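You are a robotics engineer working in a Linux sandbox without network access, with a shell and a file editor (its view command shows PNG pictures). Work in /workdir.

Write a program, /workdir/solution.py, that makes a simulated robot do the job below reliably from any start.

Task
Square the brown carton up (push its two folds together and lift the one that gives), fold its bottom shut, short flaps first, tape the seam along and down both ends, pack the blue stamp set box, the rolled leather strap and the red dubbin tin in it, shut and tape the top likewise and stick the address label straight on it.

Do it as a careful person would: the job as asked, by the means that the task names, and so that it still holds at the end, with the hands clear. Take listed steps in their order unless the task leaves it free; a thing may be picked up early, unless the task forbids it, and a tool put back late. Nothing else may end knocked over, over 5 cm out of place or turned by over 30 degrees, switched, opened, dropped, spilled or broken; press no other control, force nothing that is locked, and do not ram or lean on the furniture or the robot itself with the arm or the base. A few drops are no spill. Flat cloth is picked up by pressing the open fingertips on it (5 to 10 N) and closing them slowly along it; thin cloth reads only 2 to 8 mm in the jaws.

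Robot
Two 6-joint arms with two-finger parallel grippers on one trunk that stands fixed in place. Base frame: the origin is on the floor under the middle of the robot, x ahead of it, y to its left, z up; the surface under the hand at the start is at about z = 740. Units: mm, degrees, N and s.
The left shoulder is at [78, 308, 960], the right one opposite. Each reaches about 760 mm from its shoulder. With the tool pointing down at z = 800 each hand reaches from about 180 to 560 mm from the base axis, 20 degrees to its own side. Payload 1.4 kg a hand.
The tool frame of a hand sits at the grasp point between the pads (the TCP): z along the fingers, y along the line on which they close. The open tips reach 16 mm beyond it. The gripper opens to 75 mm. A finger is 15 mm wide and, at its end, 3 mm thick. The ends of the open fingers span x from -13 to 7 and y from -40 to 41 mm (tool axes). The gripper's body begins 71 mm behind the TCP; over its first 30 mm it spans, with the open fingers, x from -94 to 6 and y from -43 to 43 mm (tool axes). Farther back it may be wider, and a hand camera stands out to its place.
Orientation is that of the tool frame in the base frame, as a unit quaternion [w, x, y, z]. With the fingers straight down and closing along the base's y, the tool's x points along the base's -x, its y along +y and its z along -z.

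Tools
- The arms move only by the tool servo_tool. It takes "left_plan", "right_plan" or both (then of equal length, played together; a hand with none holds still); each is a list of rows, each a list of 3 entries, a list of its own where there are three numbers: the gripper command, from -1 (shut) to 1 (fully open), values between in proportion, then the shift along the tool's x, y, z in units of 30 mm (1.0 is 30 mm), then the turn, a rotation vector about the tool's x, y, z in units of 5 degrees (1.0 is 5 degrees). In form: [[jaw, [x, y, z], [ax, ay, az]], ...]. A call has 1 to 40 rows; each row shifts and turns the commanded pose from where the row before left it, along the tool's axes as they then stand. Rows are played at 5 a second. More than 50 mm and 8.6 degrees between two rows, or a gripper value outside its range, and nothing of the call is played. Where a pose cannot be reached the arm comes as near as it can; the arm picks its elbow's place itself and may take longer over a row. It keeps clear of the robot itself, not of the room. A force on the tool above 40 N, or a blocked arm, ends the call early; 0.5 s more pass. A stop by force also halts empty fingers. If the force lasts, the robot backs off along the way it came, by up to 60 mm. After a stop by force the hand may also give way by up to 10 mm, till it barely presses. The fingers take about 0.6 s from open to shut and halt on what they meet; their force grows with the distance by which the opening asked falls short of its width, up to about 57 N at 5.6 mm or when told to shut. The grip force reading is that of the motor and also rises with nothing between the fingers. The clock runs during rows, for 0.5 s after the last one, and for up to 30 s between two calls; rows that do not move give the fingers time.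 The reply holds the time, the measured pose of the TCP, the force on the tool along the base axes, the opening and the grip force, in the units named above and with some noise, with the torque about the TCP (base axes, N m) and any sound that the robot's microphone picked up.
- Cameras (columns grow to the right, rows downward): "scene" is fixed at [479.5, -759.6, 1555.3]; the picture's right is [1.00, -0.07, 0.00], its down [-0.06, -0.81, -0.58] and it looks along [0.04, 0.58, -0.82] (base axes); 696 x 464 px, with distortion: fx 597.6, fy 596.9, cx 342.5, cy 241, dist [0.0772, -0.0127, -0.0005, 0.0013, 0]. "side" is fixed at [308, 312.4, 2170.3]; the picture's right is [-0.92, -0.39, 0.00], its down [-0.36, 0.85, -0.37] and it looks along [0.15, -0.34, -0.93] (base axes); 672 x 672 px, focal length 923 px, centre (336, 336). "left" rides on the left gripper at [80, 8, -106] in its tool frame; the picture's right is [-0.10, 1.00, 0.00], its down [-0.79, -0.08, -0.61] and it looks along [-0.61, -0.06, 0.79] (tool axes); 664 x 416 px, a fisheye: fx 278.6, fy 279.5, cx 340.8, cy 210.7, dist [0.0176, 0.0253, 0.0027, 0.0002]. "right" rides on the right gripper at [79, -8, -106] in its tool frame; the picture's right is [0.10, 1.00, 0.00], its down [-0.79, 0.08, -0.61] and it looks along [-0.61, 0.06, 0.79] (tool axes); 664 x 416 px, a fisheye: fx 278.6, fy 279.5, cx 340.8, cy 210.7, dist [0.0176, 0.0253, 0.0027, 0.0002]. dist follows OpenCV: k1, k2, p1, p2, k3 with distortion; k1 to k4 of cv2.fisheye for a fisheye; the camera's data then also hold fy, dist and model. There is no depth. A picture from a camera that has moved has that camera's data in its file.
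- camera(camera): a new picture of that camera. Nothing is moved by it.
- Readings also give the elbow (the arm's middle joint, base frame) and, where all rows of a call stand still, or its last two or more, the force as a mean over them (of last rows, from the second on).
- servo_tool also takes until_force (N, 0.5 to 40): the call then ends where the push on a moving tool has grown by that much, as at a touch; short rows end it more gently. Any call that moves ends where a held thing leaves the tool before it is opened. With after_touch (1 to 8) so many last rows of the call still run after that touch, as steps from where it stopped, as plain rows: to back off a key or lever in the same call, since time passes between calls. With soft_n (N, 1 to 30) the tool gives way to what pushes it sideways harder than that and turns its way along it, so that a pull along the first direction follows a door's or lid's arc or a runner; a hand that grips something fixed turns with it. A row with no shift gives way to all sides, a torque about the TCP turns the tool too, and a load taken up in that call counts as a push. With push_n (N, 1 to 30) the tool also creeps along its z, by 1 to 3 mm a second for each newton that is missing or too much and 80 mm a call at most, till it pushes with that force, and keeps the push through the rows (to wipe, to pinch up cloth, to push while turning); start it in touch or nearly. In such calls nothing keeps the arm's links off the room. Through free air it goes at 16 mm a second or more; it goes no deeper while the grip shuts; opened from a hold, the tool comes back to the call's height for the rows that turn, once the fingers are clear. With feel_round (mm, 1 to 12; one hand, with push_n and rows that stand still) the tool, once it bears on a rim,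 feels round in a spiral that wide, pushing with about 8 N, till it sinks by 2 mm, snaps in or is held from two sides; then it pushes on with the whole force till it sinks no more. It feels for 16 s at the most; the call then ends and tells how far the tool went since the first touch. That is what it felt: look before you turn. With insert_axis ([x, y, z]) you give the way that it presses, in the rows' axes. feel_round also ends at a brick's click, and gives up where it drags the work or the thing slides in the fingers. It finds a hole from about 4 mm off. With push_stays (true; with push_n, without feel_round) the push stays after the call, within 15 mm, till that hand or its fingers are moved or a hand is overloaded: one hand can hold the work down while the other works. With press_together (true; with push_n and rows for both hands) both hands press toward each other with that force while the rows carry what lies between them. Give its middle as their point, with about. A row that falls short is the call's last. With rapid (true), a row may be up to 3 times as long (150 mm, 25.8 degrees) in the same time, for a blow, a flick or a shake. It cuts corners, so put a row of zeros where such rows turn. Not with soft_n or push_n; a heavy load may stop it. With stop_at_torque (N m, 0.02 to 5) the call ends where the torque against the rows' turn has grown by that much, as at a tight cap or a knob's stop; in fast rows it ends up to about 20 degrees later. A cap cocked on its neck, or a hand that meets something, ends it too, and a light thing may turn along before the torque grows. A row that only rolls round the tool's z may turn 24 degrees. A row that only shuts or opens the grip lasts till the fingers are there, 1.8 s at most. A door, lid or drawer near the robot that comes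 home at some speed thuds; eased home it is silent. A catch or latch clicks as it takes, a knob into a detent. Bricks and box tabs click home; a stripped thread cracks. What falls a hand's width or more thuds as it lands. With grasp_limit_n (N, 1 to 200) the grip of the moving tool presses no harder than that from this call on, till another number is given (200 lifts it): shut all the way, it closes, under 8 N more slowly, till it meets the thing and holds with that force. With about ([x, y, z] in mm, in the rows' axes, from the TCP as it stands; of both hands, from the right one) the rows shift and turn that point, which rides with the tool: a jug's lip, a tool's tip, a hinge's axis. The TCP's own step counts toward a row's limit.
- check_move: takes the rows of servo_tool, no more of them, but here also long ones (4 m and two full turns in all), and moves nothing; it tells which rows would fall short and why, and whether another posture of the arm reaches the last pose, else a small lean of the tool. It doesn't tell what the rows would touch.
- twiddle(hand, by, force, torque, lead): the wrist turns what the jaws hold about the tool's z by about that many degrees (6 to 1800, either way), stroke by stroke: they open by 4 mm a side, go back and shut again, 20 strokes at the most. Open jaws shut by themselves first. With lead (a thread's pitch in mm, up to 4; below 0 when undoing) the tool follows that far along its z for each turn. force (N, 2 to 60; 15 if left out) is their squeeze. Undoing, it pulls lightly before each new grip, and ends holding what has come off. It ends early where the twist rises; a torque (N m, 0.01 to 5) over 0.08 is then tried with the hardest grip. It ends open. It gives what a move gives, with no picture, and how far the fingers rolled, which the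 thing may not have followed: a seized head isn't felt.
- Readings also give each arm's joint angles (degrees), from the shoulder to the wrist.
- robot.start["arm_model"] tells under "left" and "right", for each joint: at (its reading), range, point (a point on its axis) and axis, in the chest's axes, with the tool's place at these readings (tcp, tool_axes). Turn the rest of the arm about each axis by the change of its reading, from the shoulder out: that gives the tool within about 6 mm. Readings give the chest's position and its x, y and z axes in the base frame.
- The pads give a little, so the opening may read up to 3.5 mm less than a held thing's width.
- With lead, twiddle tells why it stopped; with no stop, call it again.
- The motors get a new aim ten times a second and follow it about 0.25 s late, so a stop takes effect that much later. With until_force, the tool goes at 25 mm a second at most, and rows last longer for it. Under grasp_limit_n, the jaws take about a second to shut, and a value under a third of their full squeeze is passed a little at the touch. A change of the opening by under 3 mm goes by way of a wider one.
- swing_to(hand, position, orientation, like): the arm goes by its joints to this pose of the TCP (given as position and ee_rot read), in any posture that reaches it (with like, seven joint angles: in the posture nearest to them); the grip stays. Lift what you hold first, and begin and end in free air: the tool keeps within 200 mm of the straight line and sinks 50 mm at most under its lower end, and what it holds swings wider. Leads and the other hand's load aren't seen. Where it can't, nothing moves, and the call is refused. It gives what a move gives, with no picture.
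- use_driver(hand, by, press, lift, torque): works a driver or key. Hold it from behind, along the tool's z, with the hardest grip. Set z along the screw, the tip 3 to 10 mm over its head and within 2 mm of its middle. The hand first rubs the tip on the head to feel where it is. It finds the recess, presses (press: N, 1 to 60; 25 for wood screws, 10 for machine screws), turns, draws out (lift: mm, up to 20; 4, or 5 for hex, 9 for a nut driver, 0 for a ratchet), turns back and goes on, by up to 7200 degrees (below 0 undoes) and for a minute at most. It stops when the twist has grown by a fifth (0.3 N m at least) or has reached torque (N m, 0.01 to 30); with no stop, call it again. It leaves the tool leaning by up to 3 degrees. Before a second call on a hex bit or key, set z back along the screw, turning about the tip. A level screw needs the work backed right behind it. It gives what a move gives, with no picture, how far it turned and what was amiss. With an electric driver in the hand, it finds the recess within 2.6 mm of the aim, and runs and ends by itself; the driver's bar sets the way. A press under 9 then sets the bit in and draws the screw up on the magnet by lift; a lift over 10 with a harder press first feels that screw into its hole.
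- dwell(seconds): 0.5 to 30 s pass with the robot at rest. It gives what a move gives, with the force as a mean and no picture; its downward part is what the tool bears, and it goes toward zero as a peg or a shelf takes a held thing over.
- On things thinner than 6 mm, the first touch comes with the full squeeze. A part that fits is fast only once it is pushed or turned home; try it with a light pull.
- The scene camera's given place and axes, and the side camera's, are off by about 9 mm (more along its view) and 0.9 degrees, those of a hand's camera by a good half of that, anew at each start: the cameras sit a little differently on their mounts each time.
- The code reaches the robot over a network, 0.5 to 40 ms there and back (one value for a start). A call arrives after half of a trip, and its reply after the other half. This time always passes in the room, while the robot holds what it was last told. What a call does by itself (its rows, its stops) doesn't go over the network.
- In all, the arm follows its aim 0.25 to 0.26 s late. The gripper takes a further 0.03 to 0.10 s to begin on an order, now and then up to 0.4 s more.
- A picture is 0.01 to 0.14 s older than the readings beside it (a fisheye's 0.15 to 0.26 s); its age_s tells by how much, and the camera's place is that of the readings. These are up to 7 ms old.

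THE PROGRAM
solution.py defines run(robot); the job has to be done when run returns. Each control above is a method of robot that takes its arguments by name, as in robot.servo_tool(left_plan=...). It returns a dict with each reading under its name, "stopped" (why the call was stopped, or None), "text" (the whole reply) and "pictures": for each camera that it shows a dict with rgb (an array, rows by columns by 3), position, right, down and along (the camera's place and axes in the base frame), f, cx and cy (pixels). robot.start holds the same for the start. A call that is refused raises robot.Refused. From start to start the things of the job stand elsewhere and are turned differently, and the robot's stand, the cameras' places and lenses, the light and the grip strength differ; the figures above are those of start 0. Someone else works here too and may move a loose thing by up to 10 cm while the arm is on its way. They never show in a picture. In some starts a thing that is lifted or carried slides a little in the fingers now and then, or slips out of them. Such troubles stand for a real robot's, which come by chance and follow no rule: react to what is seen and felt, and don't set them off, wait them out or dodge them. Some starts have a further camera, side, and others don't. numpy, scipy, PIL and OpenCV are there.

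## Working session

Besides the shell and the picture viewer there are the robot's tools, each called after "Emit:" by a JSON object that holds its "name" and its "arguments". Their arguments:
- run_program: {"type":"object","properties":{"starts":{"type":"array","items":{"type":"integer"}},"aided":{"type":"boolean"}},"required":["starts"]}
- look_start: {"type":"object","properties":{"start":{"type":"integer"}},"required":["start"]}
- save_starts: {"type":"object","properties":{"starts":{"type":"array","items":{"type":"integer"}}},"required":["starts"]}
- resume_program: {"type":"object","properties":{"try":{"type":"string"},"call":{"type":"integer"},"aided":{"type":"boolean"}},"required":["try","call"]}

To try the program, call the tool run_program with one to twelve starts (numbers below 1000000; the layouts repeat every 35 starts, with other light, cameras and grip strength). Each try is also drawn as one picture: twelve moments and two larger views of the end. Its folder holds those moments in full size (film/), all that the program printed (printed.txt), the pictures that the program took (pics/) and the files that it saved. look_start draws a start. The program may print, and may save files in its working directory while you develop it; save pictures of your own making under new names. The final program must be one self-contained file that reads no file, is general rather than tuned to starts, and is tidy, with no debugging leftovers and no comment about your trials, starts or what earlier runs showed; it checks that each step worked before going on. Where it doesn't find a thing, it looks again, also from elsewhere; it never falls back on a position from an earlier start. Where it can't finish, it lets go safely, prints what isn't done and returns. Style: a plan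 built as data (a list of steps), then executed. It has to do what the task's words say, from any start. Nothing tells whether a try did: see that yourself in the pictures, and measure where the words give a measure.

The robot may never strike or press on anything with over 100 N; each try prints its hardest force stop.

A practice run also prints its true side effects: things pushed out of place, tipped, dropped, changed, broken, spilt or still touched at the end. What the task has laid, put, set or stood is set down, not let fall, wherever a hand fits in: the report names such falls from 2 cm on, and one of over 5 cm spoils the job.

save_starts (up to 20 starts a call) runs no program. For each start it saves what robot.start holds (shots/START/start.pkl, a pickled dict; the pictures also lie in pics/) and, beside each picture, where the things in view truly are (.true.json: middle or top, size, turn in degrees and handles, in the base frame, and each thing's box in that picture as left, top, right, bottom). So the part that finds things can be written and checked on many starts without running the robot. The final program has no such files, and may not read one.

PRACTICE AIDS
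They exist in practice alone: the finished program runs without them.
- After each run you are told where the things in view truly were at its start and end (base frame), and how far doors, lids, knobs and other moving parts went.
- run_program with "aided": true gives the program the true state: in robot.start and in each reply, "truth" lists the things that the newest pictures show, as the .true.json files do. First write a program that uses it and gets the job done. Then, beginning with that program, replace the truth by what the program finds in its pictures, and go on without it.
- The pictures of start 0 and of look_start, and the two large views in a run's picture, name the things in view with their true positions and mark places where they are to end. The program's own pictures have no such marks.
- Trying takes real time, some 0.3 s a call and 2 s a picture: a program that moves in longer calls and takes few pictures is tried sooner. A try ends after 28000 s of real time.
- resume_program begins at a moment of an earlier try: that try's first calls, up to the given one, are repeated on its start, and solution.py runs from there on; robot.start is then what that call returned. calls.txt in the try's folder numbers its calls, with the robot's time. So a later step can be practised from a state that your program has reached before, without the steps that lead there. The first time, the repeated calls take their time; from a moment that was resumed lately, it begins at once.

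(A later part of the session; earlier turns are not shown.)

View /workdir/v/a.png

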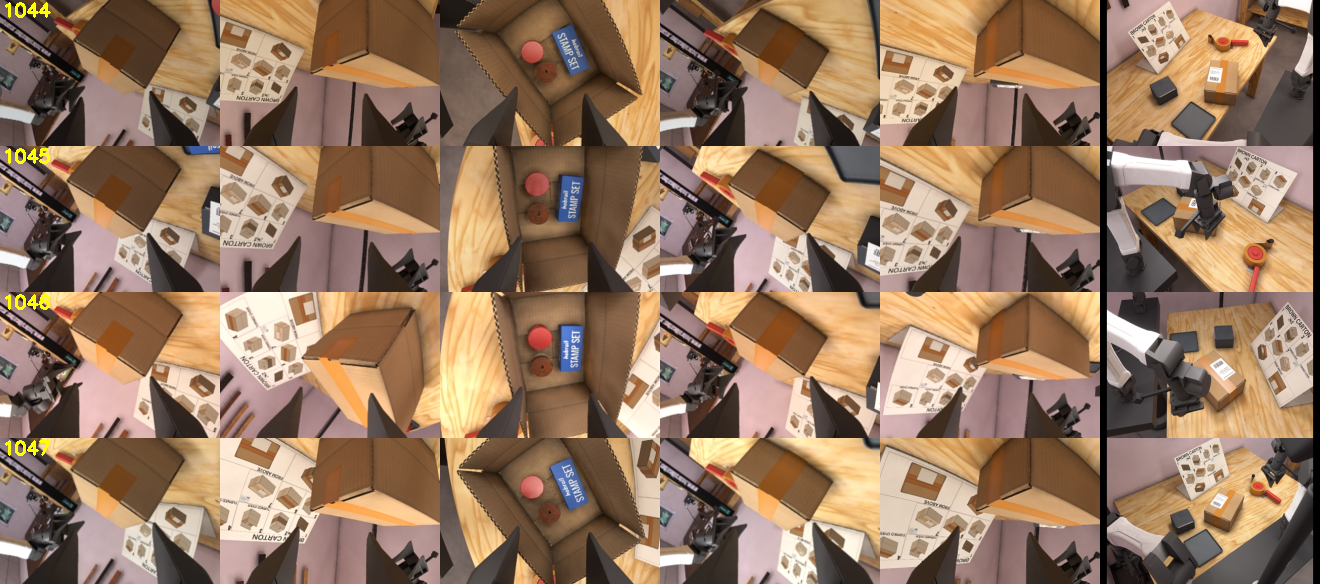

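Emit:
{"name": "run_program", "arguments": {"starts": [1048,1049,1075,1036]}}

```text
start 1048: the program ran to its end; ended at 903 s after 653 calls; force stops 0; side effects: none; picture: runs/117_start1048/film.png
truly, at the start (base frame, mm): brown carton middle [476.0, -141.0, 742.0], turned -84.0 degrees; blue stamp set box middle [471.0, 122.0, 762.0], turned -86.0 degrees; brown carton inside top [431.0, -146.0, 828.0], turned -84.0 degrees; rolled leather strap middle [380.0, 158.0, 760.0], turned -86.0 degrees; red dubbin tin middle [387.0, 72.0, 764.0], turned -86.0 degrees; address label middle [605.0, 125.0, 815.0], turned -82.0 degrees; prize tray middle [426.0, 118.0, 746.0], turned -86.0 degrees; brown carton left bottom flap middle [383.0, -116.0, 749.0], turned to 0.0 degrees (shut 90.0, open 0.0); brown carton front bottom flap middle [382.0, -151.0, 742.0], turned to 0.0 degrees (shut 90.0, open 0.0); brown carton back bottom flap middle [401.0, -320.0, 752.0], turned to 0.0 degrees (shut 90.0, open 0.0); brown carton left wall middle [472.0, -106.0, 749.0], turned to 2.0 degrees (shut 90.0, open 0.0); brown carton right bottom flap middle [409.0, -355.0, 745.0], turned to -0.0 degrees (shut 90.0, open 0.0); brown carton back wall middle [494.0, -310.0, 752.0], turned to 178.0 degrees (shut 90.0, open 0.0); label feeder middle [631.0, 128.0, 777.0], turned -82.0 degrees; brown carton right wall middle [498.0, -345.0, 745.0], turned to 2.0 degrees (shut 90.0, open 0.0); brown carton left top flap middle [561.0, -97.0, 749.0], turned to 0.0 degrees (shut 90.0, open 0.0)
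truly, at the end (base frame, mm): brown carton middle [532.0, -171.0, 792.0], turned -64.0 degrees; address label middle [488.0, -187.0, 845.0], turned -154.0 degrees; brown carton back top flap middle [415.0, -229.0, 843.0], turned to 89.9 degrees (shut 90.0, open 0.0); brown carton back wall middle [376.0, -248.0, 792.0], turned to 90.6 degrees (shut 90.0, open 0.0); brown carton right top flap middle [487.0, -281.0, 839.0], turned to 90.0 degrees (shut 90.0, open 0.0); brown carton right wall middle [506.0, -320.0, 792.0], turned to 89.4 degrees (shut 90.0, open 0.0); brown carton front top flap middle [493.0, -190.0, 843.0], turned to 90.3 degrees (shut 90.0, open 0.0); red tape gun middle [526.0, -568.0, 769.0], turned -13.0 degrees; brown carton left top flap middle [420.0, -139.0, 839.0], turned to 90.0 degrees (shut 90.0, open 0.0); prize tray middle [426.0, 118.0, 746.0], turned -86.0 degrees; brown carton left wall middle [401.0, -100.0, 792.0], turned to 89.4 degrees (shut 90.0, open 0.0)
truly, parts that move: brown carton left bottom flap turns from 90 (shut) to 0 (open) degrees: 0 at the start, 0 to 93.1 on the way, 89.7 at the end; brown carton front bottom flap turns from 90 (shut) to 0 (open) degrees: 0 at the start, 0 to 90.3 on the way, 90 at the end; brown carton back bottom flap turns from 90 (shut) to 0 (open) degrees: 0 at the start, 0 to 90.3 on the way, 90 at the end; brown carton left wall turns from 90 (shut) to 0 (open) degrees: 2 at the start, 2 to 135 on the way, 89.4 at the end; brown carton right bottom flap turns from 90 (shut) to 0 (open) degrees: -0 at the start, -0 to 101.1 on the way, 89.7 at the end; brown carton back wall turns from 90 (shut) to 0 (open) degrees: 178 at the start, 45 to 178 on the way, 90.6 at the end; brown carton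 right wall turns from 90 (shut) to 0 (open) degrees: 2 at the start, 2 to 135 on the way, 89.4 at the end; brown carton left top flap turns from 90 (shut) to 0 (open) degrees: 0 at the start, 0 to 94.5 on the way, 90 at the end
The carton is packed, taped and labelled.

start 1049: the program ran to its end; ended at 874 s after 634 calls; force stops 0; side effects: none; picture: runs/117_start1049/film.png
truly, at the start (base frame, mm): brown carton middle [437.0, -187.0, 742.0], turned -85.0 degrees; blue stamp set box middle [409.0, 59.0, 762.0], turned -93.0 degrees; brown carton inside top [393.0, -191.0, 828.0], turned -85.0 degrees; rolled leather strap middle [324.0, 107.0, 760.0], turned -93.0 degrees; red dubbin tin middle [319.0, 21.0, 764.0], turned -93.0 degrees; address label middle [571.0, 86.0, 815.0], turned -126.0 degrees; brown carton front bottom flap middle [344.0, -196.0, 742.0], turned to 0.0 degrees (shut 90.0, open 0.0); brown carton left bottom flap middle [344.0, -160.0, 749.0], turned to 0.0 degrees (shut 90.0, open 0.0); brown carton back bottom flap middle [359.0, -365.0, 752.0], turned to 0.0 degrees (shut 90.0, open 0.0); brown carton left wall middle [434.0, -152.0, 749.0], turned to 2.0 degrees (shut 90.0, open 0.0); brown carton back wall middle [452.0, -356.0, 752.0], turned to 178.0 degrees (shut 90.0, open 0.0); brown carton left top flap middle [524.0, -144.0, 749.0], turned to 0.0 degrees (shut 90.0, open 0.0); brown carton front top flap middle [531.0, -179.0, 742.0], turned to 0.0 degrees (shut 90.0, open 0.0); brown carton back top flap middle [546.0, -348.0, 752.0], turned to 0.0 degrees (shut 90.0, open 0.0); prize tray middle [363.0, 61.0, 746.0], turned -93.0 degrees; red tape gun middle [465.0, -575.0, 769.0], turned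 -22.0 degrees
truly, at the end (base frame, mm): brown carton middle [530.0, -169.0, 792.0], turned -63.0 degrees; address label middle [487.0, -185.0, 845.0], turned -154.0 degrees; brown carton back top flap middle [414.0, -229.0, 843.0], turned to 90.0 degrees (shut 90.0, open 0.0); brown carton back wall middle [376.0, -249.0, 792.0], turned to 90.6 degrees (shut 90.0, open 0.0); brown carton right top flap middle [488.0, -280.0, 839.0], turned to 90.0 degrees (shut 90.0, open 0.0); brown carton right wall middle [507.0, -318.0, 792.0], turned to 89.4 degrees (shut 90.0, open 0.0); red tape gun middle [467.0, -580.0, 769.0], turned -24.0 degrees; brown carton front top flap middle [491.0, -189.0, 843.0], turned to 90.3 degrees (shut 90.0, open 0.0); brown carton left top flap middle [418.0, -139.0, 839.0], turned to 90.0 degrees (shut 90.0, open 0.0); brown carton left wall middle [398.0, -100.0, 792.0], turned to 89.4 degrees (shut 90.0, open 0.0); prize tray middle [363.0, 61.0, 746.0], turned -93.0 degrees
truly, parts that move: brown carton front bottom flap turns from 90 (shut) to 0 (open) degrees: 0 at the start, -0.8 to 90.3 on the way, 90 at the end; brown carton left bottom flap turns from 90 (shut) to 0 (open) degrees: 0 at the start, 0 to 94.9 on the way, 89.7 at the end; brown carton back bottom flap turns from 90 (shut) to 0 (open) degrees: 0 at the start, -1.5 to 90.3 on the way, 90 at the end; brown carton left wall turns from 90 (shut) to 0 (open) degrees: 2 at the start, 2 to 135 on the way, 89.4 at the end; brown carton back wall turns from 90 (shut) to 0 (open) degrees: 178 at the start, 45 to 178 on the way, 90.6 at the end; brown carton left top flap turns from 90 (shut) to 0 (open) degrees: 0 at the start, 0 to 94.4 on the way, 90 at the end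; brown carton front top flap turns from 90 (shut) to 0 (open) degrees: 0 at the start, -1.3 to 90.3 on the way, 90.3 at the end; brown carton back top flap turns from 90 (shut) to 0 (open) degrees: 0 at the start, -1.5 to 90.3 on the way, 90 at the end
The carton is packed, taped and labelled.

start 1075: the program ran to its end; ended at 1047 s after 737 calls; force stops 0; side effects: none; picture: runs/117_start1075/film.png
truly, at the start (base frame, mm): brown carton middle [522.0, -31.0, 742.0], turned -92.0 degrees; blue stamp set box middle [514.0, 201.0, 762.0], turned -93.0 degrees; brown carton inside top [478.0, -30.0, 828.0], turned -92.0 degrees; rolled leather strap middle [428.0, 249.0, 760.0], turned -93.0 degrees; red dubbin tin middle [423.0, 164.0, 764.0], turned -93.0 degrees; address label middle [673.0, 170.0, 815.0], turned -97.0 degrees; prize tray middle [468.0, 204.0, 746.0], turned -93.0 degrees; brown carton front bottom flap middle [428.0, -28.0, 742.0], turned to 0.0 degrees (shut 90.0, open 0.0); brown carton left bottom flap middle [433.0, 7.0, 749.0], turned to 0.0 degrees (shut 90.0, open 0.0); brown carton back bottom flap middle [423.0, -198.0, 752.0], turned to 0.0 degrees (shut 90.0, open 0.0); brown carton right bottom flap middle [426.0, -233.0, 745.0], turned to -0.0 degrees (shut 90.0, open 0.0); brown carton left wall middle [523.0, 4.0, 749.0], turned to 2.0 degrees (shut 90.0, open 0.0); brown carton back wall middle [517.0, -201.0, 752.0], turned to 178.0 degrees (shut 90.0, open 0.0); brown carton right wall middle [516.0, -236.0, 745.0], turned to 2.0 degrees (shut 90.0, open 0.0); brown carton left top flap middle [613.0, 1.0, 749.0], turned to 0.0 degrees (shut 90.0, open 0.0); brown carton front top flap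 middle [616.0, -34.0, 742.0], turned to 0.0 degrees (shut 90.0, open 0.0)
truly, at the end (base frame, mm): brown carton middle [526.0, -170.0, 792.0], turned -63.0 degrees; address label middle [485.0, -186.0, 845.0], turned -153.0 degrees; brown carton back top flap middle [411.0, -232.0, 843.0], turned to 90.0 degrees (shut 90.0, open 0.0); brown carton back wall middle [373.0, -252.0, 792.0], turned to 90.7 degrees (shut 90.0, open 0.0); brown carton right top flap middle [485.0, -281.0, 839.0], turned to 90.0 degrees (shut 90.0, open 0.0); brown carton right wall middle [505.0, -319.0, 792.0], turned to 89.3 degrees (shut 90.0, open 0.0); brown carton front top flap middle [488.0, -190.0, 843.0], turned to 90.3 degrees (shut 90.0, open 0.0); brown carton left top flap middle [413.0, -141.0, 839.0], turned to 90.0 degrees (shut 90.0, open 0.0); red tape gun middle [567.0, -452.0, 769.0], turned 19.0 degrees; prize tray middle [468.0, 204.0, 746.0], turned -93.0 degrees; brown carton left bottom flap middle [413.0, -141.0, 745.0], turned to 89.7 degrees (shut 90.0, open 0.0); brown carton left wall middle [393.0, -103.0, 792.0], turned to 89.3 degrees (shut 90.0, open 0.0)
truly, parts that move: brown carton front bottom flap turns from 90 (shut) to 0 (open) degrees: 0 at the start, -1.5 to 90.3 on the way, 90 at the end; brown carton left bottom flap turns from 90 (shut) to 0 (open) degrees: 0 at the start, 0 to 93.9 on the way, 89.7 at the end; brown carton back bottom flap turns from 90 (shut) to 0 (open) degrees: 0 at the start, -1.8 to 90.3 on the way, 90 at the end; brown carton right bottom flap turns from 90 (shut) to 0 (open) degrees: -0 at the start, -0 to 104.8 on the way, 89.7 at the end; brown carton left wall turns from 90 (shut) to 0 (open) degrees: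 2 at the start, 2 to 135 on the way, 89.3 at the end; brown carton back wall turns from 90 (shut) to 0 (open) degrees: 178 at the start, 45 to 178 on the way, 90.7 at the end; brown carton right wall turns from 90 (shut) to 0 (open) degrees: 2 at the start, 2 to 135 on the way, 89.3 at the end; brown carton left top flap turns from 90 (shut) to 0 (open) degrees: 0 at the start, 0 to 95.1 on the way, 90 at the end
Could not pack the dubbin tin: the dubbin tin is not in the carton.
The carton is packed, taped and labelled.

start 1036: the program ran to its end; ended at 883 s after 646 calls; force stops 0; side effects: none; picture: runs/117_start1036/film.png
truly, at the start (base frame, mm): brown carton middle [530.0, -219.0, 742.0], turned -101.0 degrees; blue stamp set box middle [521.0, 53.0, 762.0], turned -93.0 degrees; brown carton inside top [486.0, -210.0, 828.0], turned -101.0 degrees; rolled leather strap middle [436.0, 101.0, 760.0], turned -93.0 degrees; red dubbin tin middle [431.0, 15.0, 764.0], turned -93.0 degrees; address label middle [665.0, 54.0, 815.0], turned -65.0 degrees; brown carton front bottom flap middle [438.0, -201.0, 742.0], turned to 0.0 degrees (shut 90.0, open 0.0); brown carton back bottom flap middle [406.0, -368.0, 752.0], turned to 0.0 degrees (shut 90.0, open 0.0); brown carton left bottom flap middle [448.0, -167.0, 749.0], turned to 0.0 degrees (shut 90.0, open 0.0); brown carton right bottom flap middle [403.0, -403.0, 745.0], turned to -0.0 degrees (shut 90.0, open 0.0); brown carton back wall middle [498.0, -386.0, 752.0], turned to 178.0 degrees (shut 90.0, open 0.0); brown carton left wall middle [537.0, -184.0, 749.0], turned to 2.0 degrees (shut 90.0, open 0.0); brown carton front top flap middle [622.0, -236.0,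 742.0], turned to 0.0 degrees (shut 90.0, open 0.0); brown carton left top flap middle [625.0, -201.0, 749.0], turned to 0.0 degrees (shut 90.0, open 0.0); brown carton back top flap middle [590.0, -403.0, 752.0], turned to 0.0 degrees (shut 90.0, open 0.0); prize tray middle [475.0, 55.0, 746.0], turned -93.0 degrees
truly, at the end (base frame, mm): brown carton middle [522.0, -176.0, 792.0], turned -64.0 degrees; address label middle [481.0, -193.0, 845.0], turned -155.0 degrees; brown carton back top flap middle [405.0, -235.0, 843.0], turned to 89.9 degrees (shut 90.0, open 0.0); brown carton back wall middle [367.0, -254.0, 792.0], turned to 90.6 degrees (shut 90.0, open 0.0); brown carton right top flap middle [479.0, -286.0, 839.0], turned to 90.0 degrees (shut 90.0, open 0.0); brown carton right wall middle [498.0, -325.0, 792.0], turned to 89.4 degrees (shut 90.0, open 0.0); brown carton front top flap middle [483.0, -195.0, 843.0], turned to 90.3 degrees (shut 90.0, open 0.0); brown carton left top flap middle [410.0, -144.0, 839.0], turned to 90.0 degrees (shut 90.0, open 0.0); red tape gun middle [555.0, -598.0, 769.0], turned -14.0 degrees; brown carton left wall middle [391.0, -106.0, 792.0], turned to 89.4 degrees (shut 90.0, open 0.0)
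truly, parts that move: brown carton front bottom flap turns from 90 (shut) to 0 (open) degrees: 0 at the start, 0 to 90.3 on the way, 90 at the end; brown carton back bottom flap turns from 90 (shut) to 0 (open) degrees: 0 at the start, 0 to 90.3 on the way, 90 at the end; brown carton left bottom flap turns from 90 (shut) to 0 (open) degrees: 0 at the start, 0 to 91.6 on the way, 89.7 at the end; brown carton right bottom flap turns from 90 (shut) to 0 (open) degrees: -0 at the start, -0 to 103.2 on the way, 89.7 at the end; brown carton back wall turns from 90 (shut) to 0 (open) degrees: 178 at the start, 45 to 178 on the way, 90.6 at the end; brown carton left wall turns from 90 (shut) to 0 (open) degrees: 2 at the start, 2 to 135 on the way, 89.4 at the end; brown carton front top flap turns from 90 (shut) to 0 (open) degrees: 0 at the start, -3 to 90.3 on the way, 90.3 at the end; brown carton left top flap turns from 90 (shut) to 0 (open) degrees: 0 at the start, 0 to 94.6 on the way, 90 at the end
The carton is packed, taped and labelled.
```

```bash
cd /workdir && python3 src/proof.py 117 220
```

```text
(no output)
```

View /workdir/v/a.png

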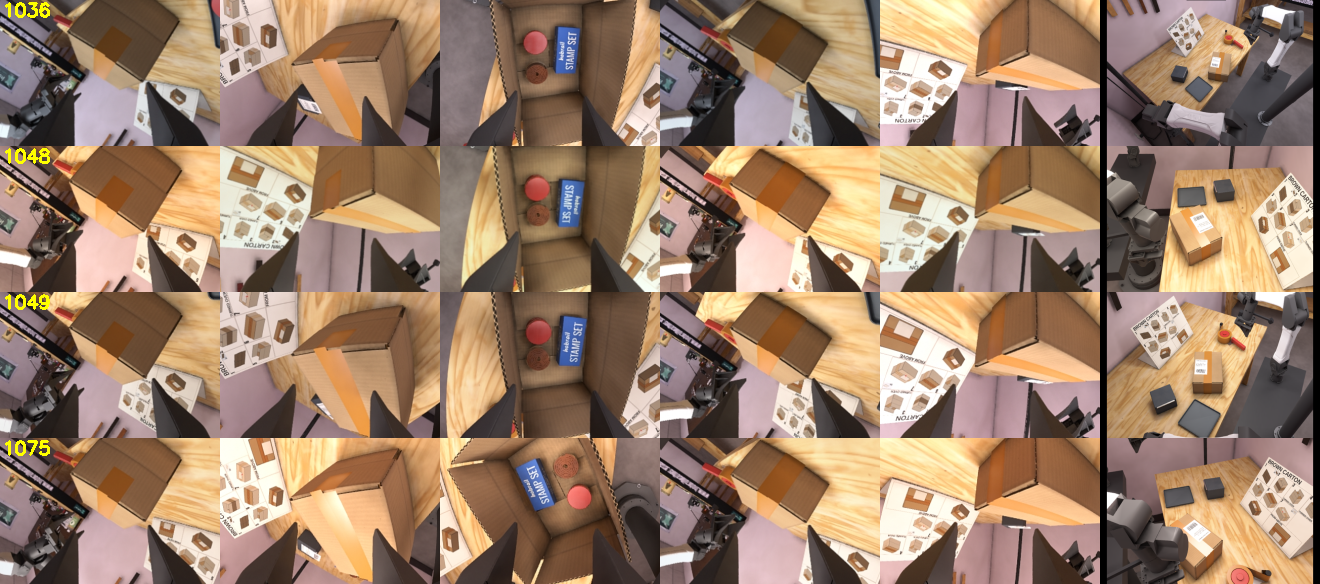

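```bash
cd /workdir && cat src/proof.py | head -30; cat > /tmp/q4.py <<'E'
import glob,json,cv2,numpy as np
d='/workdir/runs/117_start1075'
F=sorted(glob.glob(d+'/pics/*.png'),key=lambda f:int(f.split('/')[-1].split('_')[0]))
N={int(f.split('/')[-1].split('_')[0]):f for f in F}
S=[f for n,f in N.items() if f.endswith('right.png') and n-1 not in N and n+1 not in N]
print([s.split('/')[-1] for s in S])
cv2.imwrite('v/a.png',np.hstack([cv2.imread(f) for f in S[-3:-1]]))
E
python3 /tmp/q4.py
```

```text
# proof.py RUN [w]: a row a try: bottom tape (2), goods, top tape (2), end
import sys,glob,cv2,numpy as np
w=int(sys.argv[2]) if len(sys.argv)>2 else 240; rows=[]
for d in sorted(glob.glob(f'/workdir/runs/{sys.argv[1]}*')):
    try:
        calls=[l.split() for l in open(d+'/calls.txt') if l.strip()]; ns=[int(c[0]) for c in calls if c[3].startswith('camera')]
        files=sorted(glob.glob(d+'/pics/*.png'),key=lambda f:int(f.split('/')[-1].split('_')[0]))[-len(ns):]; G=[]
        for k,(n,f) in enumerate(zip(ns,files)):
            if k==0 or n>ns[k-1]+1: G.append({})
            G[-1][f.split('_')[-1][:-4]]=f
        lone=[k for k,g in enumerate(G) if list(g)==['right']]; both=lambda k:'left' in G[k] and 'right' in G[k]
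        guns=[k for k in lone if both(k+1) and both(k+2)]; a,b=guns[0],guns[-1]
        p=[k for k in lone if k<b and both(k+1)][-1]
        ims=[cv2.imread(f)[:290,115:550] for f in (G[a+1]['left'],G[a+1]['right'],G[p]['right'],G[b+1]['left'],G[b+1]['right'])]+[cv2.imread(sorted(glob.glob(d+'/film/*'))[-1])]
        ims=[cv2.resize(i,(w,w*2//3),interpolation=cv2.INTER_AREA) for i in ims]; cv2.putText(ims[0],d.split('start')[-1],(2,16),0,.6,(0,255,255),2); rows.append(np.hstack(ims))
    except Exception as e: print(d,repr(e))
cv2.imwrite('/workdir/v/a.png',np.vstack(rows))
['254_right.png', '427_right.png', '483_right.png', '539_right.png', '548_right.png', '623_right.png']
```

View /workdir/v/a.png

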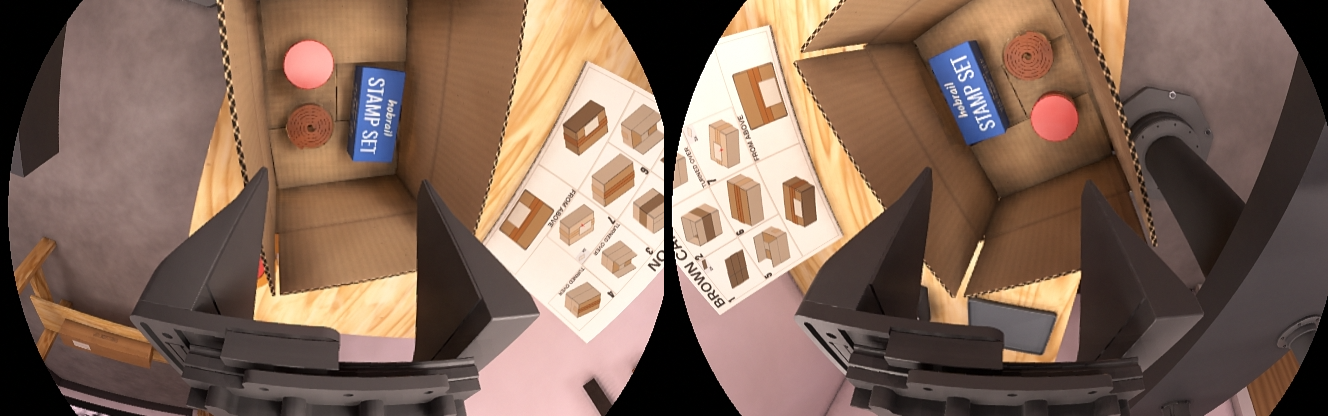

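Emit:
{"name": "run_program", "arguments": {"starts": [1025,1016,1020,1021]}}

```text
start 1025: the program ran to its end; ended at 972 s after 698 calls; force stops 0; side effects: none; picture: runs/118_start1025/film.png
truly, at the start (base frame, mm): blue stamp set box middle [479.0, 225.0, 762.0], turned -90.0 degrees; brown carton inside top [438.0, -8.0, 828.0], turned -108.0 degrees; rolled leather strap middle [391.0, 268.0, 760.0], turned -90.0 degrees; red dubbin tin middle [391.0, 182.0, 764.0], turned -90.0 degrees; address label middle [605.0, 215.0, 815.0], turned -83.0 degrees; brown carton back bottom flap middle [340.0, -155.0, 752.0], turned to 0.0 degrees (shut 90.0, open 0.0); prize tray middle [433.0, 225.0, 746.0], turned -90.0 degrees; brown carton right bottom flap middle [333.0, -189.0, 745.0], turned to -0.0 degrees (shut 90.0, open 0.0); brown carton front bottom flap middle [391.0, 7.0, 742.0], turned to 0.0 degrees (shut 90.0, open 0.0); brown carton left bottom flap middle [405.0, 40.0, 749.0], turned to 0.0 degrees (shut 90.0, open 0.0); brown carton back wall middle [429.0, -183.0, 752.0], turned to 178.0 degrees (shut 90.0, open 0.0); brown carton right wall middle [419.0, -217.0, 745.0], turned to 2.0 degrees (shut 90.0, open 0.0); brown carton left wall middle [491.0, 13.0, 749.0], turned to 2.0 degrees (shut 90.0, open 0.0); brown carton back top flap middle [519.0, -211.0, 752.0], turned to 0.0 degrees (shut 90.0, open 0.0); brown carton right top flap middle [504.0, -244.0, 745.0], turned to -0.0 degrees (shut 90.0, open 0.0); label feeder middle [630.0, 218.0, 777.0], turned -83.0 degrees
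truly, at the end (base frame, mm): brown carton middle [497.0, -141.0, 792.0], turned -64.0 degrees; address label middle [459.0, -161.0, 845.0], turned -155.0 degrees; brown carton right top flap middle [453.0, -251.0, 839.0], turned to 90.0 degrees (shut 90.0, open 0.0); brown carton back top flap middle [380.0, -200.0, 843.0], turned to 89.9 degrees (shut 90.0, open 0.0); brown carton back wall middle [341.0, -219.0, 792.0], turned to 90.6 degrees (shut 90.0, open 0.0); brown carton right wall middle [472.0, -290.0, 792.0], turned to 89.4 degrees (shut 90.0, open 0.0); red tape gun middle [485.0, -400.0, 769.0], turned -7.0 degrees; prize tray middle [433.0, 225.0, 746.0], turned -90.0 degrees; brown carton front top flap middle [458.0, -160.0, 843.0], turned to 90.3 degrees (shut 90.0, open 0.0); brown carton left top flap middle [385.0, -109.0, 839.0], turned to 90.0 degrees (shut 90.0, open 0.0); brown carton left wall middle [366.0, -71.0, 792.0], turned to 89.4 degrees (shut 90.0, open 0.0); label feeder middle [630.0, 218.0, 777.0], turned -83.0 degrees
truly, parts that move: brown carton back bottom flap turns from 90 (shut) to 0 (open) degrees: 0 at the start, -0.1 to 90.3 on the way, 90 at the end; brown carton right bottom flap turns from 90 (shut) to 0 (open) degrees: -0 at the start, -0 to 101.9 on the way, 89.7 at the end; brown carton front bottom flap turns from 90 (shut) to 0 (open) degrees: 0 at the start, -0.3 to 90.3 on the way, 90 at the end; brown carton left bottom flap turns from 90 (shut) to 0 (open) degrees: 0 at the start, 0 to 94.6 on the way, 89.7 at the end; brown carton back wall turns from 90 (shut) to 0 (open) degrees: 178 at the start, 45 to 178 on the way, 90.6 at the end; brown carton right wall turns from 90 (shut) to 0 (open) degrees: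 2 at the start, 2 to 135 on the way, 89.4 at the end; brown carton left wall turns from 90 (shut) to 0 (open) degrees: 2 at the start, 2 to 135 on the way, 89.4 at the end; brown carton back top flap turns from 90 (shut) to 0 (open) degrees: 0 at the start, -1 to 90.3 on the way, 89.9 at the end
The carton is packed, taped and labelled.

start 1016: the program ran to its end; ended at 979 s after 717 calls; force stops 0; side effects: none; picture: runs/118_start1016/film.png
truly, at the start (base frame, mm): brown carton middle [424.0, -41.0, 742.0], turned -84.0 degrees; blue stamp set box middle [429.0, 225.0, 762.0], turned -90.0 degrees; brown carton inside top [380.0, -46.0, 828.0], turned -84.0 degrees; rolled leather strap middle [341.0, 268.0, 760.0], turned -90.0 degrees; red dubbin tin middle [341.0, 182.0, 764.0], turned -90.0 degrees; address label middle [537.0, 193.0, 815.0], turned -89.0 degrees; prize tray middle [383.0, 225.0, 746.0], turned -90.0 degrees; brown carton left bottom flap middle [331.0, -15.0, 749.0], turned to 0.0 degrees (shut 90.0, open 0.0); brown carton front bottom flap middle [331.0, -51.0, 742.0], turned to 0.0 degrees (shut 90.0, open 0.0); brown carton left wall middle [421.0, -7.0, 749.0], turned to 2.0 degrees (shut 90.0, open 0.0); brown carton back bottom flap middle [348.0, -220.0, 752.0], turned to 0.0 degrees (shut 90.0, open 0.0); brown carton right bottom flap middle [355.0, -254.0, 745.0], turned to -0.0 degrees (shut 90.0, open 0.0); label feeder middle [563.0, 194.0, 777.0], turned -89.0 degrees; brown carton back wall middle [441.0, -211.0, 752.0], turned to 178.0 degrees (shut 90.0, open 0.0); brown carton left top flap middle [510.0, 2.0, 749.0], turned to 0.0 degrees (shut 90.0, open 0.0); brown carton right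 wall middle [445.0, -246.0, 745.0], turned to 2.0 degrees (shut 90.0, open 0.0)
truly, at the end (base frame, mm): brown carton middle [502.0, -155.0, 792.0], turned -64.0 degrees; address label middle [460.0, -172.0, 845.0], turned -156.0 degrees; brown carton right top flap middle [458.0, -264.0, 839.0], turned to 90.0 degrees (shut 90.0, open 0.0); brown carton back top flap middle [385.0, -213.0, 843.0], turned to 89.9 degrees (shut 90.0, open 0.0); brown carton back wall middle [346.0, -231.0, 792.0], turned to 90.6 degrees (shut 90.0, open 0.0); red tape gun middle [476.0, -456.0, 769.0], turned 11.0 degrees; brown carton right wall middle [477.0, -303.0, 792.0], turned to 89.4 degrees (shut 90.0, open 0.0); prize tray middle [383.0, 225.0, 746.0], turned -90.0 degrees; brown carton front top flap middle [463.0, -174.0, 843.0], turned to 90.3 degrees (shut 90.0, open 0.0); brown carton left top flap middle [391.0, -122.0, 839.0], turned to 90.0 degrees (shut 90.0, open 0.0); label feeder middle [563.0, 194.0, 777.0], turned -89.0 degrees; brown carton left wall middle [372.0, -83.0, 792.0], turned to 89.4 degrees (shut 90.0, open 0.0)
truly, parts that move: brown carton left bottom flap turns from 90 (shut) to 0 (open) degrees: 0 at the start, 0 to 93.5 on the way, 89.7 at the end; brown carton front bottom flap turns from 90 (shut) to 0 (open) degrees: 0 at the start, -0.9 to 90.3 on the way, 90 at the end; brown carton left wall turns from 90 (shut) to 0 (open) degrees: 2 at the start, 2 to 135 on the way, 89.4 at the end; brown carton back bottom flap turns from 90 (shut) to 0 (open) degrees: 0 at the start, -1.5 to 90.3 on the way, 90 at the end; brown carton right bottom flap turns from 90 (shut) to 0 (open) degrees: -0 at the start, -0 to 101.1 on the way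, 89.7 at the end; brown carton back wall turns from 90 (shut) to 0 (open) degrees: 178 at the start, 45 to 178 on the way, 90.6 at the end; brown carton left top flap turns from 90 (shut) to 0 (open) degrees: 0 at the start, 0 to 92.5 on the way, 90 at the end; brown carton right wall turns from 90 (shut) to 0 (open) degrees: 2 at the start, 2 to 89.9 on the way, 89.4 at the end
The carton is packed, taped and labelled.

start 1020: the program ran to its end; ended at 949 s after 687 calls; force stops 0; side effects: none; picture: runs/118_start1020/film.png
truly, at the start (base frame, mm): brown carton middle [424.0, -45.0, 742.0], turned -90.0 degrees; blue stamp set box middle [412.0, 210.0, 762.0], turned -89.0 degrees; brown carton inside top [379.0, -45.0, 828.0], turned -90.0 degrees; rolled leather strap middle [323.0, 250.0, 760.0], turned -89.0 degrees; red dubbin tin middle [325.0, 164.0, 764.0], turned -89.0 degrees; address label middle [570.0, 238.0, 815.0], turned -117.0 degrees; brown carton left bottom flap middle [333.0, -10.0, 749.0], turned to 0.0 degrees (shut 90.0, open 0.0); brown carton front bottom flap middle [330.0, -45.0, 742.0], turned to 0.0 degrees (shut 90.0, open 0.0); brown carton left wall middle [423.0, -10.0, 749.0], turned to 2.0 degrees (shut 90.0, open 0.0); brown carton back bottom flap middle [331.0, -215.0, 752.0], turned to 0.0 degrees (shut 90.0, open 0.0); brown carton back wall middle [425.0, -215.0, 752.0], turned to 178.0 degrees (shut 90.0, open 0.0); brown carton left top flap middle [513.0, -9.0, 749.0], turned to 0.0 degrees (shut 90.0, open 0.0); brown carton front top flap middle [517.0, -44.0, 742.0], turned to 0.0 degrees (shut 90.0, open 0.0); prize tray middle [366.0, 208.0, 746.0], turned -89.0 degrees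; brown carton back top flap middle [519.0, -214.0, 752.0], turned to 0.0 degrees (shut 90.0, open 0.0)
truly, at the end (base frame, mm): brown carton middle [499.0, -154.0, 792.0], turned -63.0 degrees; address label middle [458.0, -176.0, 845.0], turned -154.0 degrees; brown carton right top flap middle [458.0, -264.0, 839.0], turned to 90.0 degrees (shut 90.0, open 0.0); brown carton back top flap middle [384.0, -215.0, 843.0], turned to 89.9 degrees (shut 90.0, open 0.0); red tape gun middle [460.0, -448.0, 769.0], turned -7.0 degrees; brown carton back wall middle [345.0, -234.0, 792.0], turned to 90.7 degrees (shut 90.0, open 0.0); brown carton right wall middle [477.0, -303.0, 792.0], turned to 89.3 degrees (shut 90.0, open 0.0); prize tray middle [366.0, 208.0, 746.0], turned -89.0 degrees; brown carton front top flap middle [461.0, -173.0, 843.0], turned to 90.3 degrees (shut 90.0, open 0.0); brown carton left top flap middle [387.0, -124.0, 839.0], turned to 90.0 degrees (shut 90.0, open 0.0); brown carton left wall middle [367.0, -85.0, 792.0], turned to 89.3 degrees (shut 90.0, open 0.0); label feeder middle [593.0, 226.0, 777.0], turned -117.0 degrees
truly, parts that move: brown carton left bottom flap turns from 90 (shut) to 0 (open) degrees: 0 at the start, 0 to 92 on the way, 89.7 at the end; brown carton front bottom flap turns from 90 (shut) to 0 (open) degrees: 0 at the start, 0 to 90.3 on the way, 90 at the end; brown carton left wall turns from 90 (shut) to 0 (open) degrees: 2 at the start, 2 to 135 on the way, 89.3 at the end; brown carton back bottom flap turns from 90 (shut) to 0 (open) degrees: 0 at the start, 0 to 90.3 on the way, 90 at the end; brown carton back wall turns from 90 (shut) to 0 (open) degrees: 178 at the start, 45 to 178 on the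 way, 90.7 at the end; brown carton left top flap turns from 90 (shut) to 0 (open) degrees: 0 at the start, 0 to 90.1 on the way, 90 at the end; brown carton front top flap turns from 90 (shut) to 0 (open) degrees: 0 at the start, -0.6 to 90.3 on the way, 90.3 at the end; brown carton back top flap turns from 90 (shut) to 0 (open) degrees: 0 at the start, -2.8 to 90.3 on the way, 89.9 at the end
The carton is packed, taped and labelled.

start 1021: the program ran to its end; ended at 905 s after 657 calls; force stops 0; side effects: none; picture: runs/118_start1021/film.png
truly, at the start (base frame, mm): brown carton middle [437.0, -105.0, 742.0], turned -95.0 degrees; blue stamp set box middle [421.0, 127.0, 762.0], turned -90.0 degrees; brown carton inside top [393.0, -101.0, 828.0], turned -95.0 degrees; rolled leather strap middle [332.0, 169.0, 760.0], turned -90.0 degrees; red dubbin tin middle [333.0, 83.0, 764.0], turned -90.0 degrees; address label middle [566.0, 91.0, 815.0], turned -100.0 degrees; brown carton left bottom flap middle [351.0, -62.0, 749.0], turned to 0.0 degrees (shut 90.0, open 0.0); brown carton front bottom flap middle [344.0, -97.0, 742.0], turned to 0.0 degrees (shut 90.0, open 0.0); brown carton left wall middle [440.0, -70.0, 749.0], turned to 2.0 degrees (shut 90.0, open 0.0); brown carton back bottom flap middle [328.0, -266.0, 752.0], turned to 0.0 degrees (shut 90.0, open 0.0); prize tray middle [375.0, 126.0, 746.0], turned -90.0 degrees; brown carton back wall middle [422.0, -275.0, 752.0], turned to 178.0 degrees (shut 90.0, open 0.0); brown carton left top flap middle [530.0, -79.0, 749.0], turned to 0.0 degrees (shut 90.0, open 0.0); brown carton front top flap middle [530.0, -114.0, 742.0], turned to 0.0 degrees (shut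 90.0, open 0.0); brown carton back top flap middle [515.0, -283.0, 752.0], turned to 0.0 degrees (shut 90.0, open 0.0); label feeder middle [591.0, 86.0, 777.0], turned -100.0 degrees
truly, at the end (base frame, mm): brown carton middle [527.0, -179.0, 792.0], turned -65.0 degrees; address label middle [487.0, -196.0, 845.0], turned -154.0 degrees; brown carton back top flap middle [410.0, -237.0, 843.0], turned to 90.0 degrees (shut 90.0, open 0.0); brown carton back wall middle [371.0, -255.0, 792.0], turned to 90.6 degrees (shut 90.0, open 0.0); brown carton right top flap middle [482.0, -288.0, 839.0], turned to 90.0 degrees (shut 90.0, open 0.0); brown carton right wall middle [501.0, -327.0, 792.0], turned to 89.4 degrees (shut 90.0, open 0.0); red tape gun middle [514.0, -495.0, 769.0], turned 16.0 degrees; brown carton front top flap middle [488.0, -197.0, 843.0], turned to 90.3 degrees (shut 90.0, open 0.0); brown carton left top flap middle [415.0, -146.0, 839.0], turned to 90.0 degrees (shut 90.0, open 0.0); prize tray middle [375.0, 126.0, 746.0], turned -90.0 degrees; brown carton left wall middle [396.0, -107.0, 792.0], turned to 89.4 degrees (shut 90.0, open 0.0)
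truly, parts that move: brown carton left bottom flap turns from 90 (shut) to 0 (open) degrees: 0 at the start, 0 to 94.1 on the way, 89.7 at the end; brown carton front bottom flap turns from 90 (shut) to 0 (open) degrees: 0 at the start, 0 to 90.3 on the way, 90 at the end; brown carton left wall turns from 90 (shut) to 0 (open) degrees: 2 at the start, 2 to 135 on the way, 89.4 at the end; brown carton back bottom flap turns from 90 (shut) to 0 (open) degrees: 0 at the start, 0 to 90.3 on the way, 90 at the end; brown carton back wall turns from 90 (shut) to 0 (open) degrees: 178 at the start, 45 to 178 on the way, 90.6 at the end; brown carton left top flap turns from 90 (shut) to 0 (open) degrees: 0 at the start, 0 to 94.4 on the way, 90 at the end; brown carton front top flap turns from 90 (shut) to 0 (open) degrees: 0 at the start, -2.4 to 90.3 on the way, 90.3 at the end; brown carton back top flap turns from 90 (shut) to 0 (open) degrees: 0 at the start, -1.7 to 90.3 on the way, 90 at the end
The carton is packed, taped and labelled.
```

```bash
cd /workdir && python3 src/proof.py 118 220
```

```text
(no output)
```

View /workdir/v/a.png

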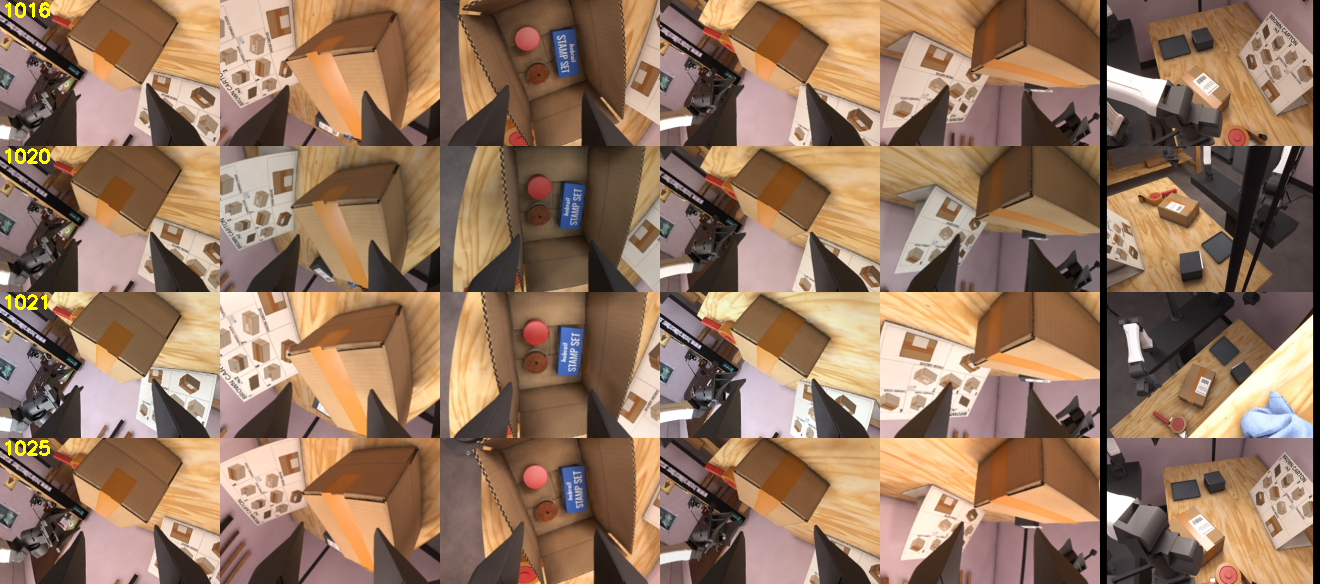

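```bash
cd /workdir && for r in runs/11[678]_*; do cmp solution.py $r/solution.py || echo DIFF $r; done; grep -n "^import\|^from" solution.py; grep -n "open(\|pickle\|truth\|imwrite\|print(" solution.py; cat runs/11[678]_*/printed.txt | cut -c1-110 | sort | uniq -c
```

```text
5:import re
6:from contextlib import suppress
8:import cv2
9:import numpy as np
10:from scipy.optimize import least_squares
11:from scipy.sparse.csgraph import shortest_path
12:from scipy.spatial.transform import Rotation
2055:        print(f'Could not {what}: {trouble}.')
2078:    print(f"Not done: {'; '.join(undone)}." if undone else 'The carton is packed, taped and labelled.')
      1 Could not pack the dubbin tin: the dubbin tin is not in the carton.
      1 Could not pack the dubbin tin: the move was stopped: stopped in row 6 (right hand): the held thing left the to
      1 Could not square the carton up: the move was stopped: stopped in row 5 (right hand): the force on the tool pas
      1 Could not tape the bottom: the move was stopped: stopped in row 1 (right hand): the held thing left the tool; 
      1 Could not tape the top: the carton has slid out of reach.
     12 The carton is packed, taped and labelled.
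```

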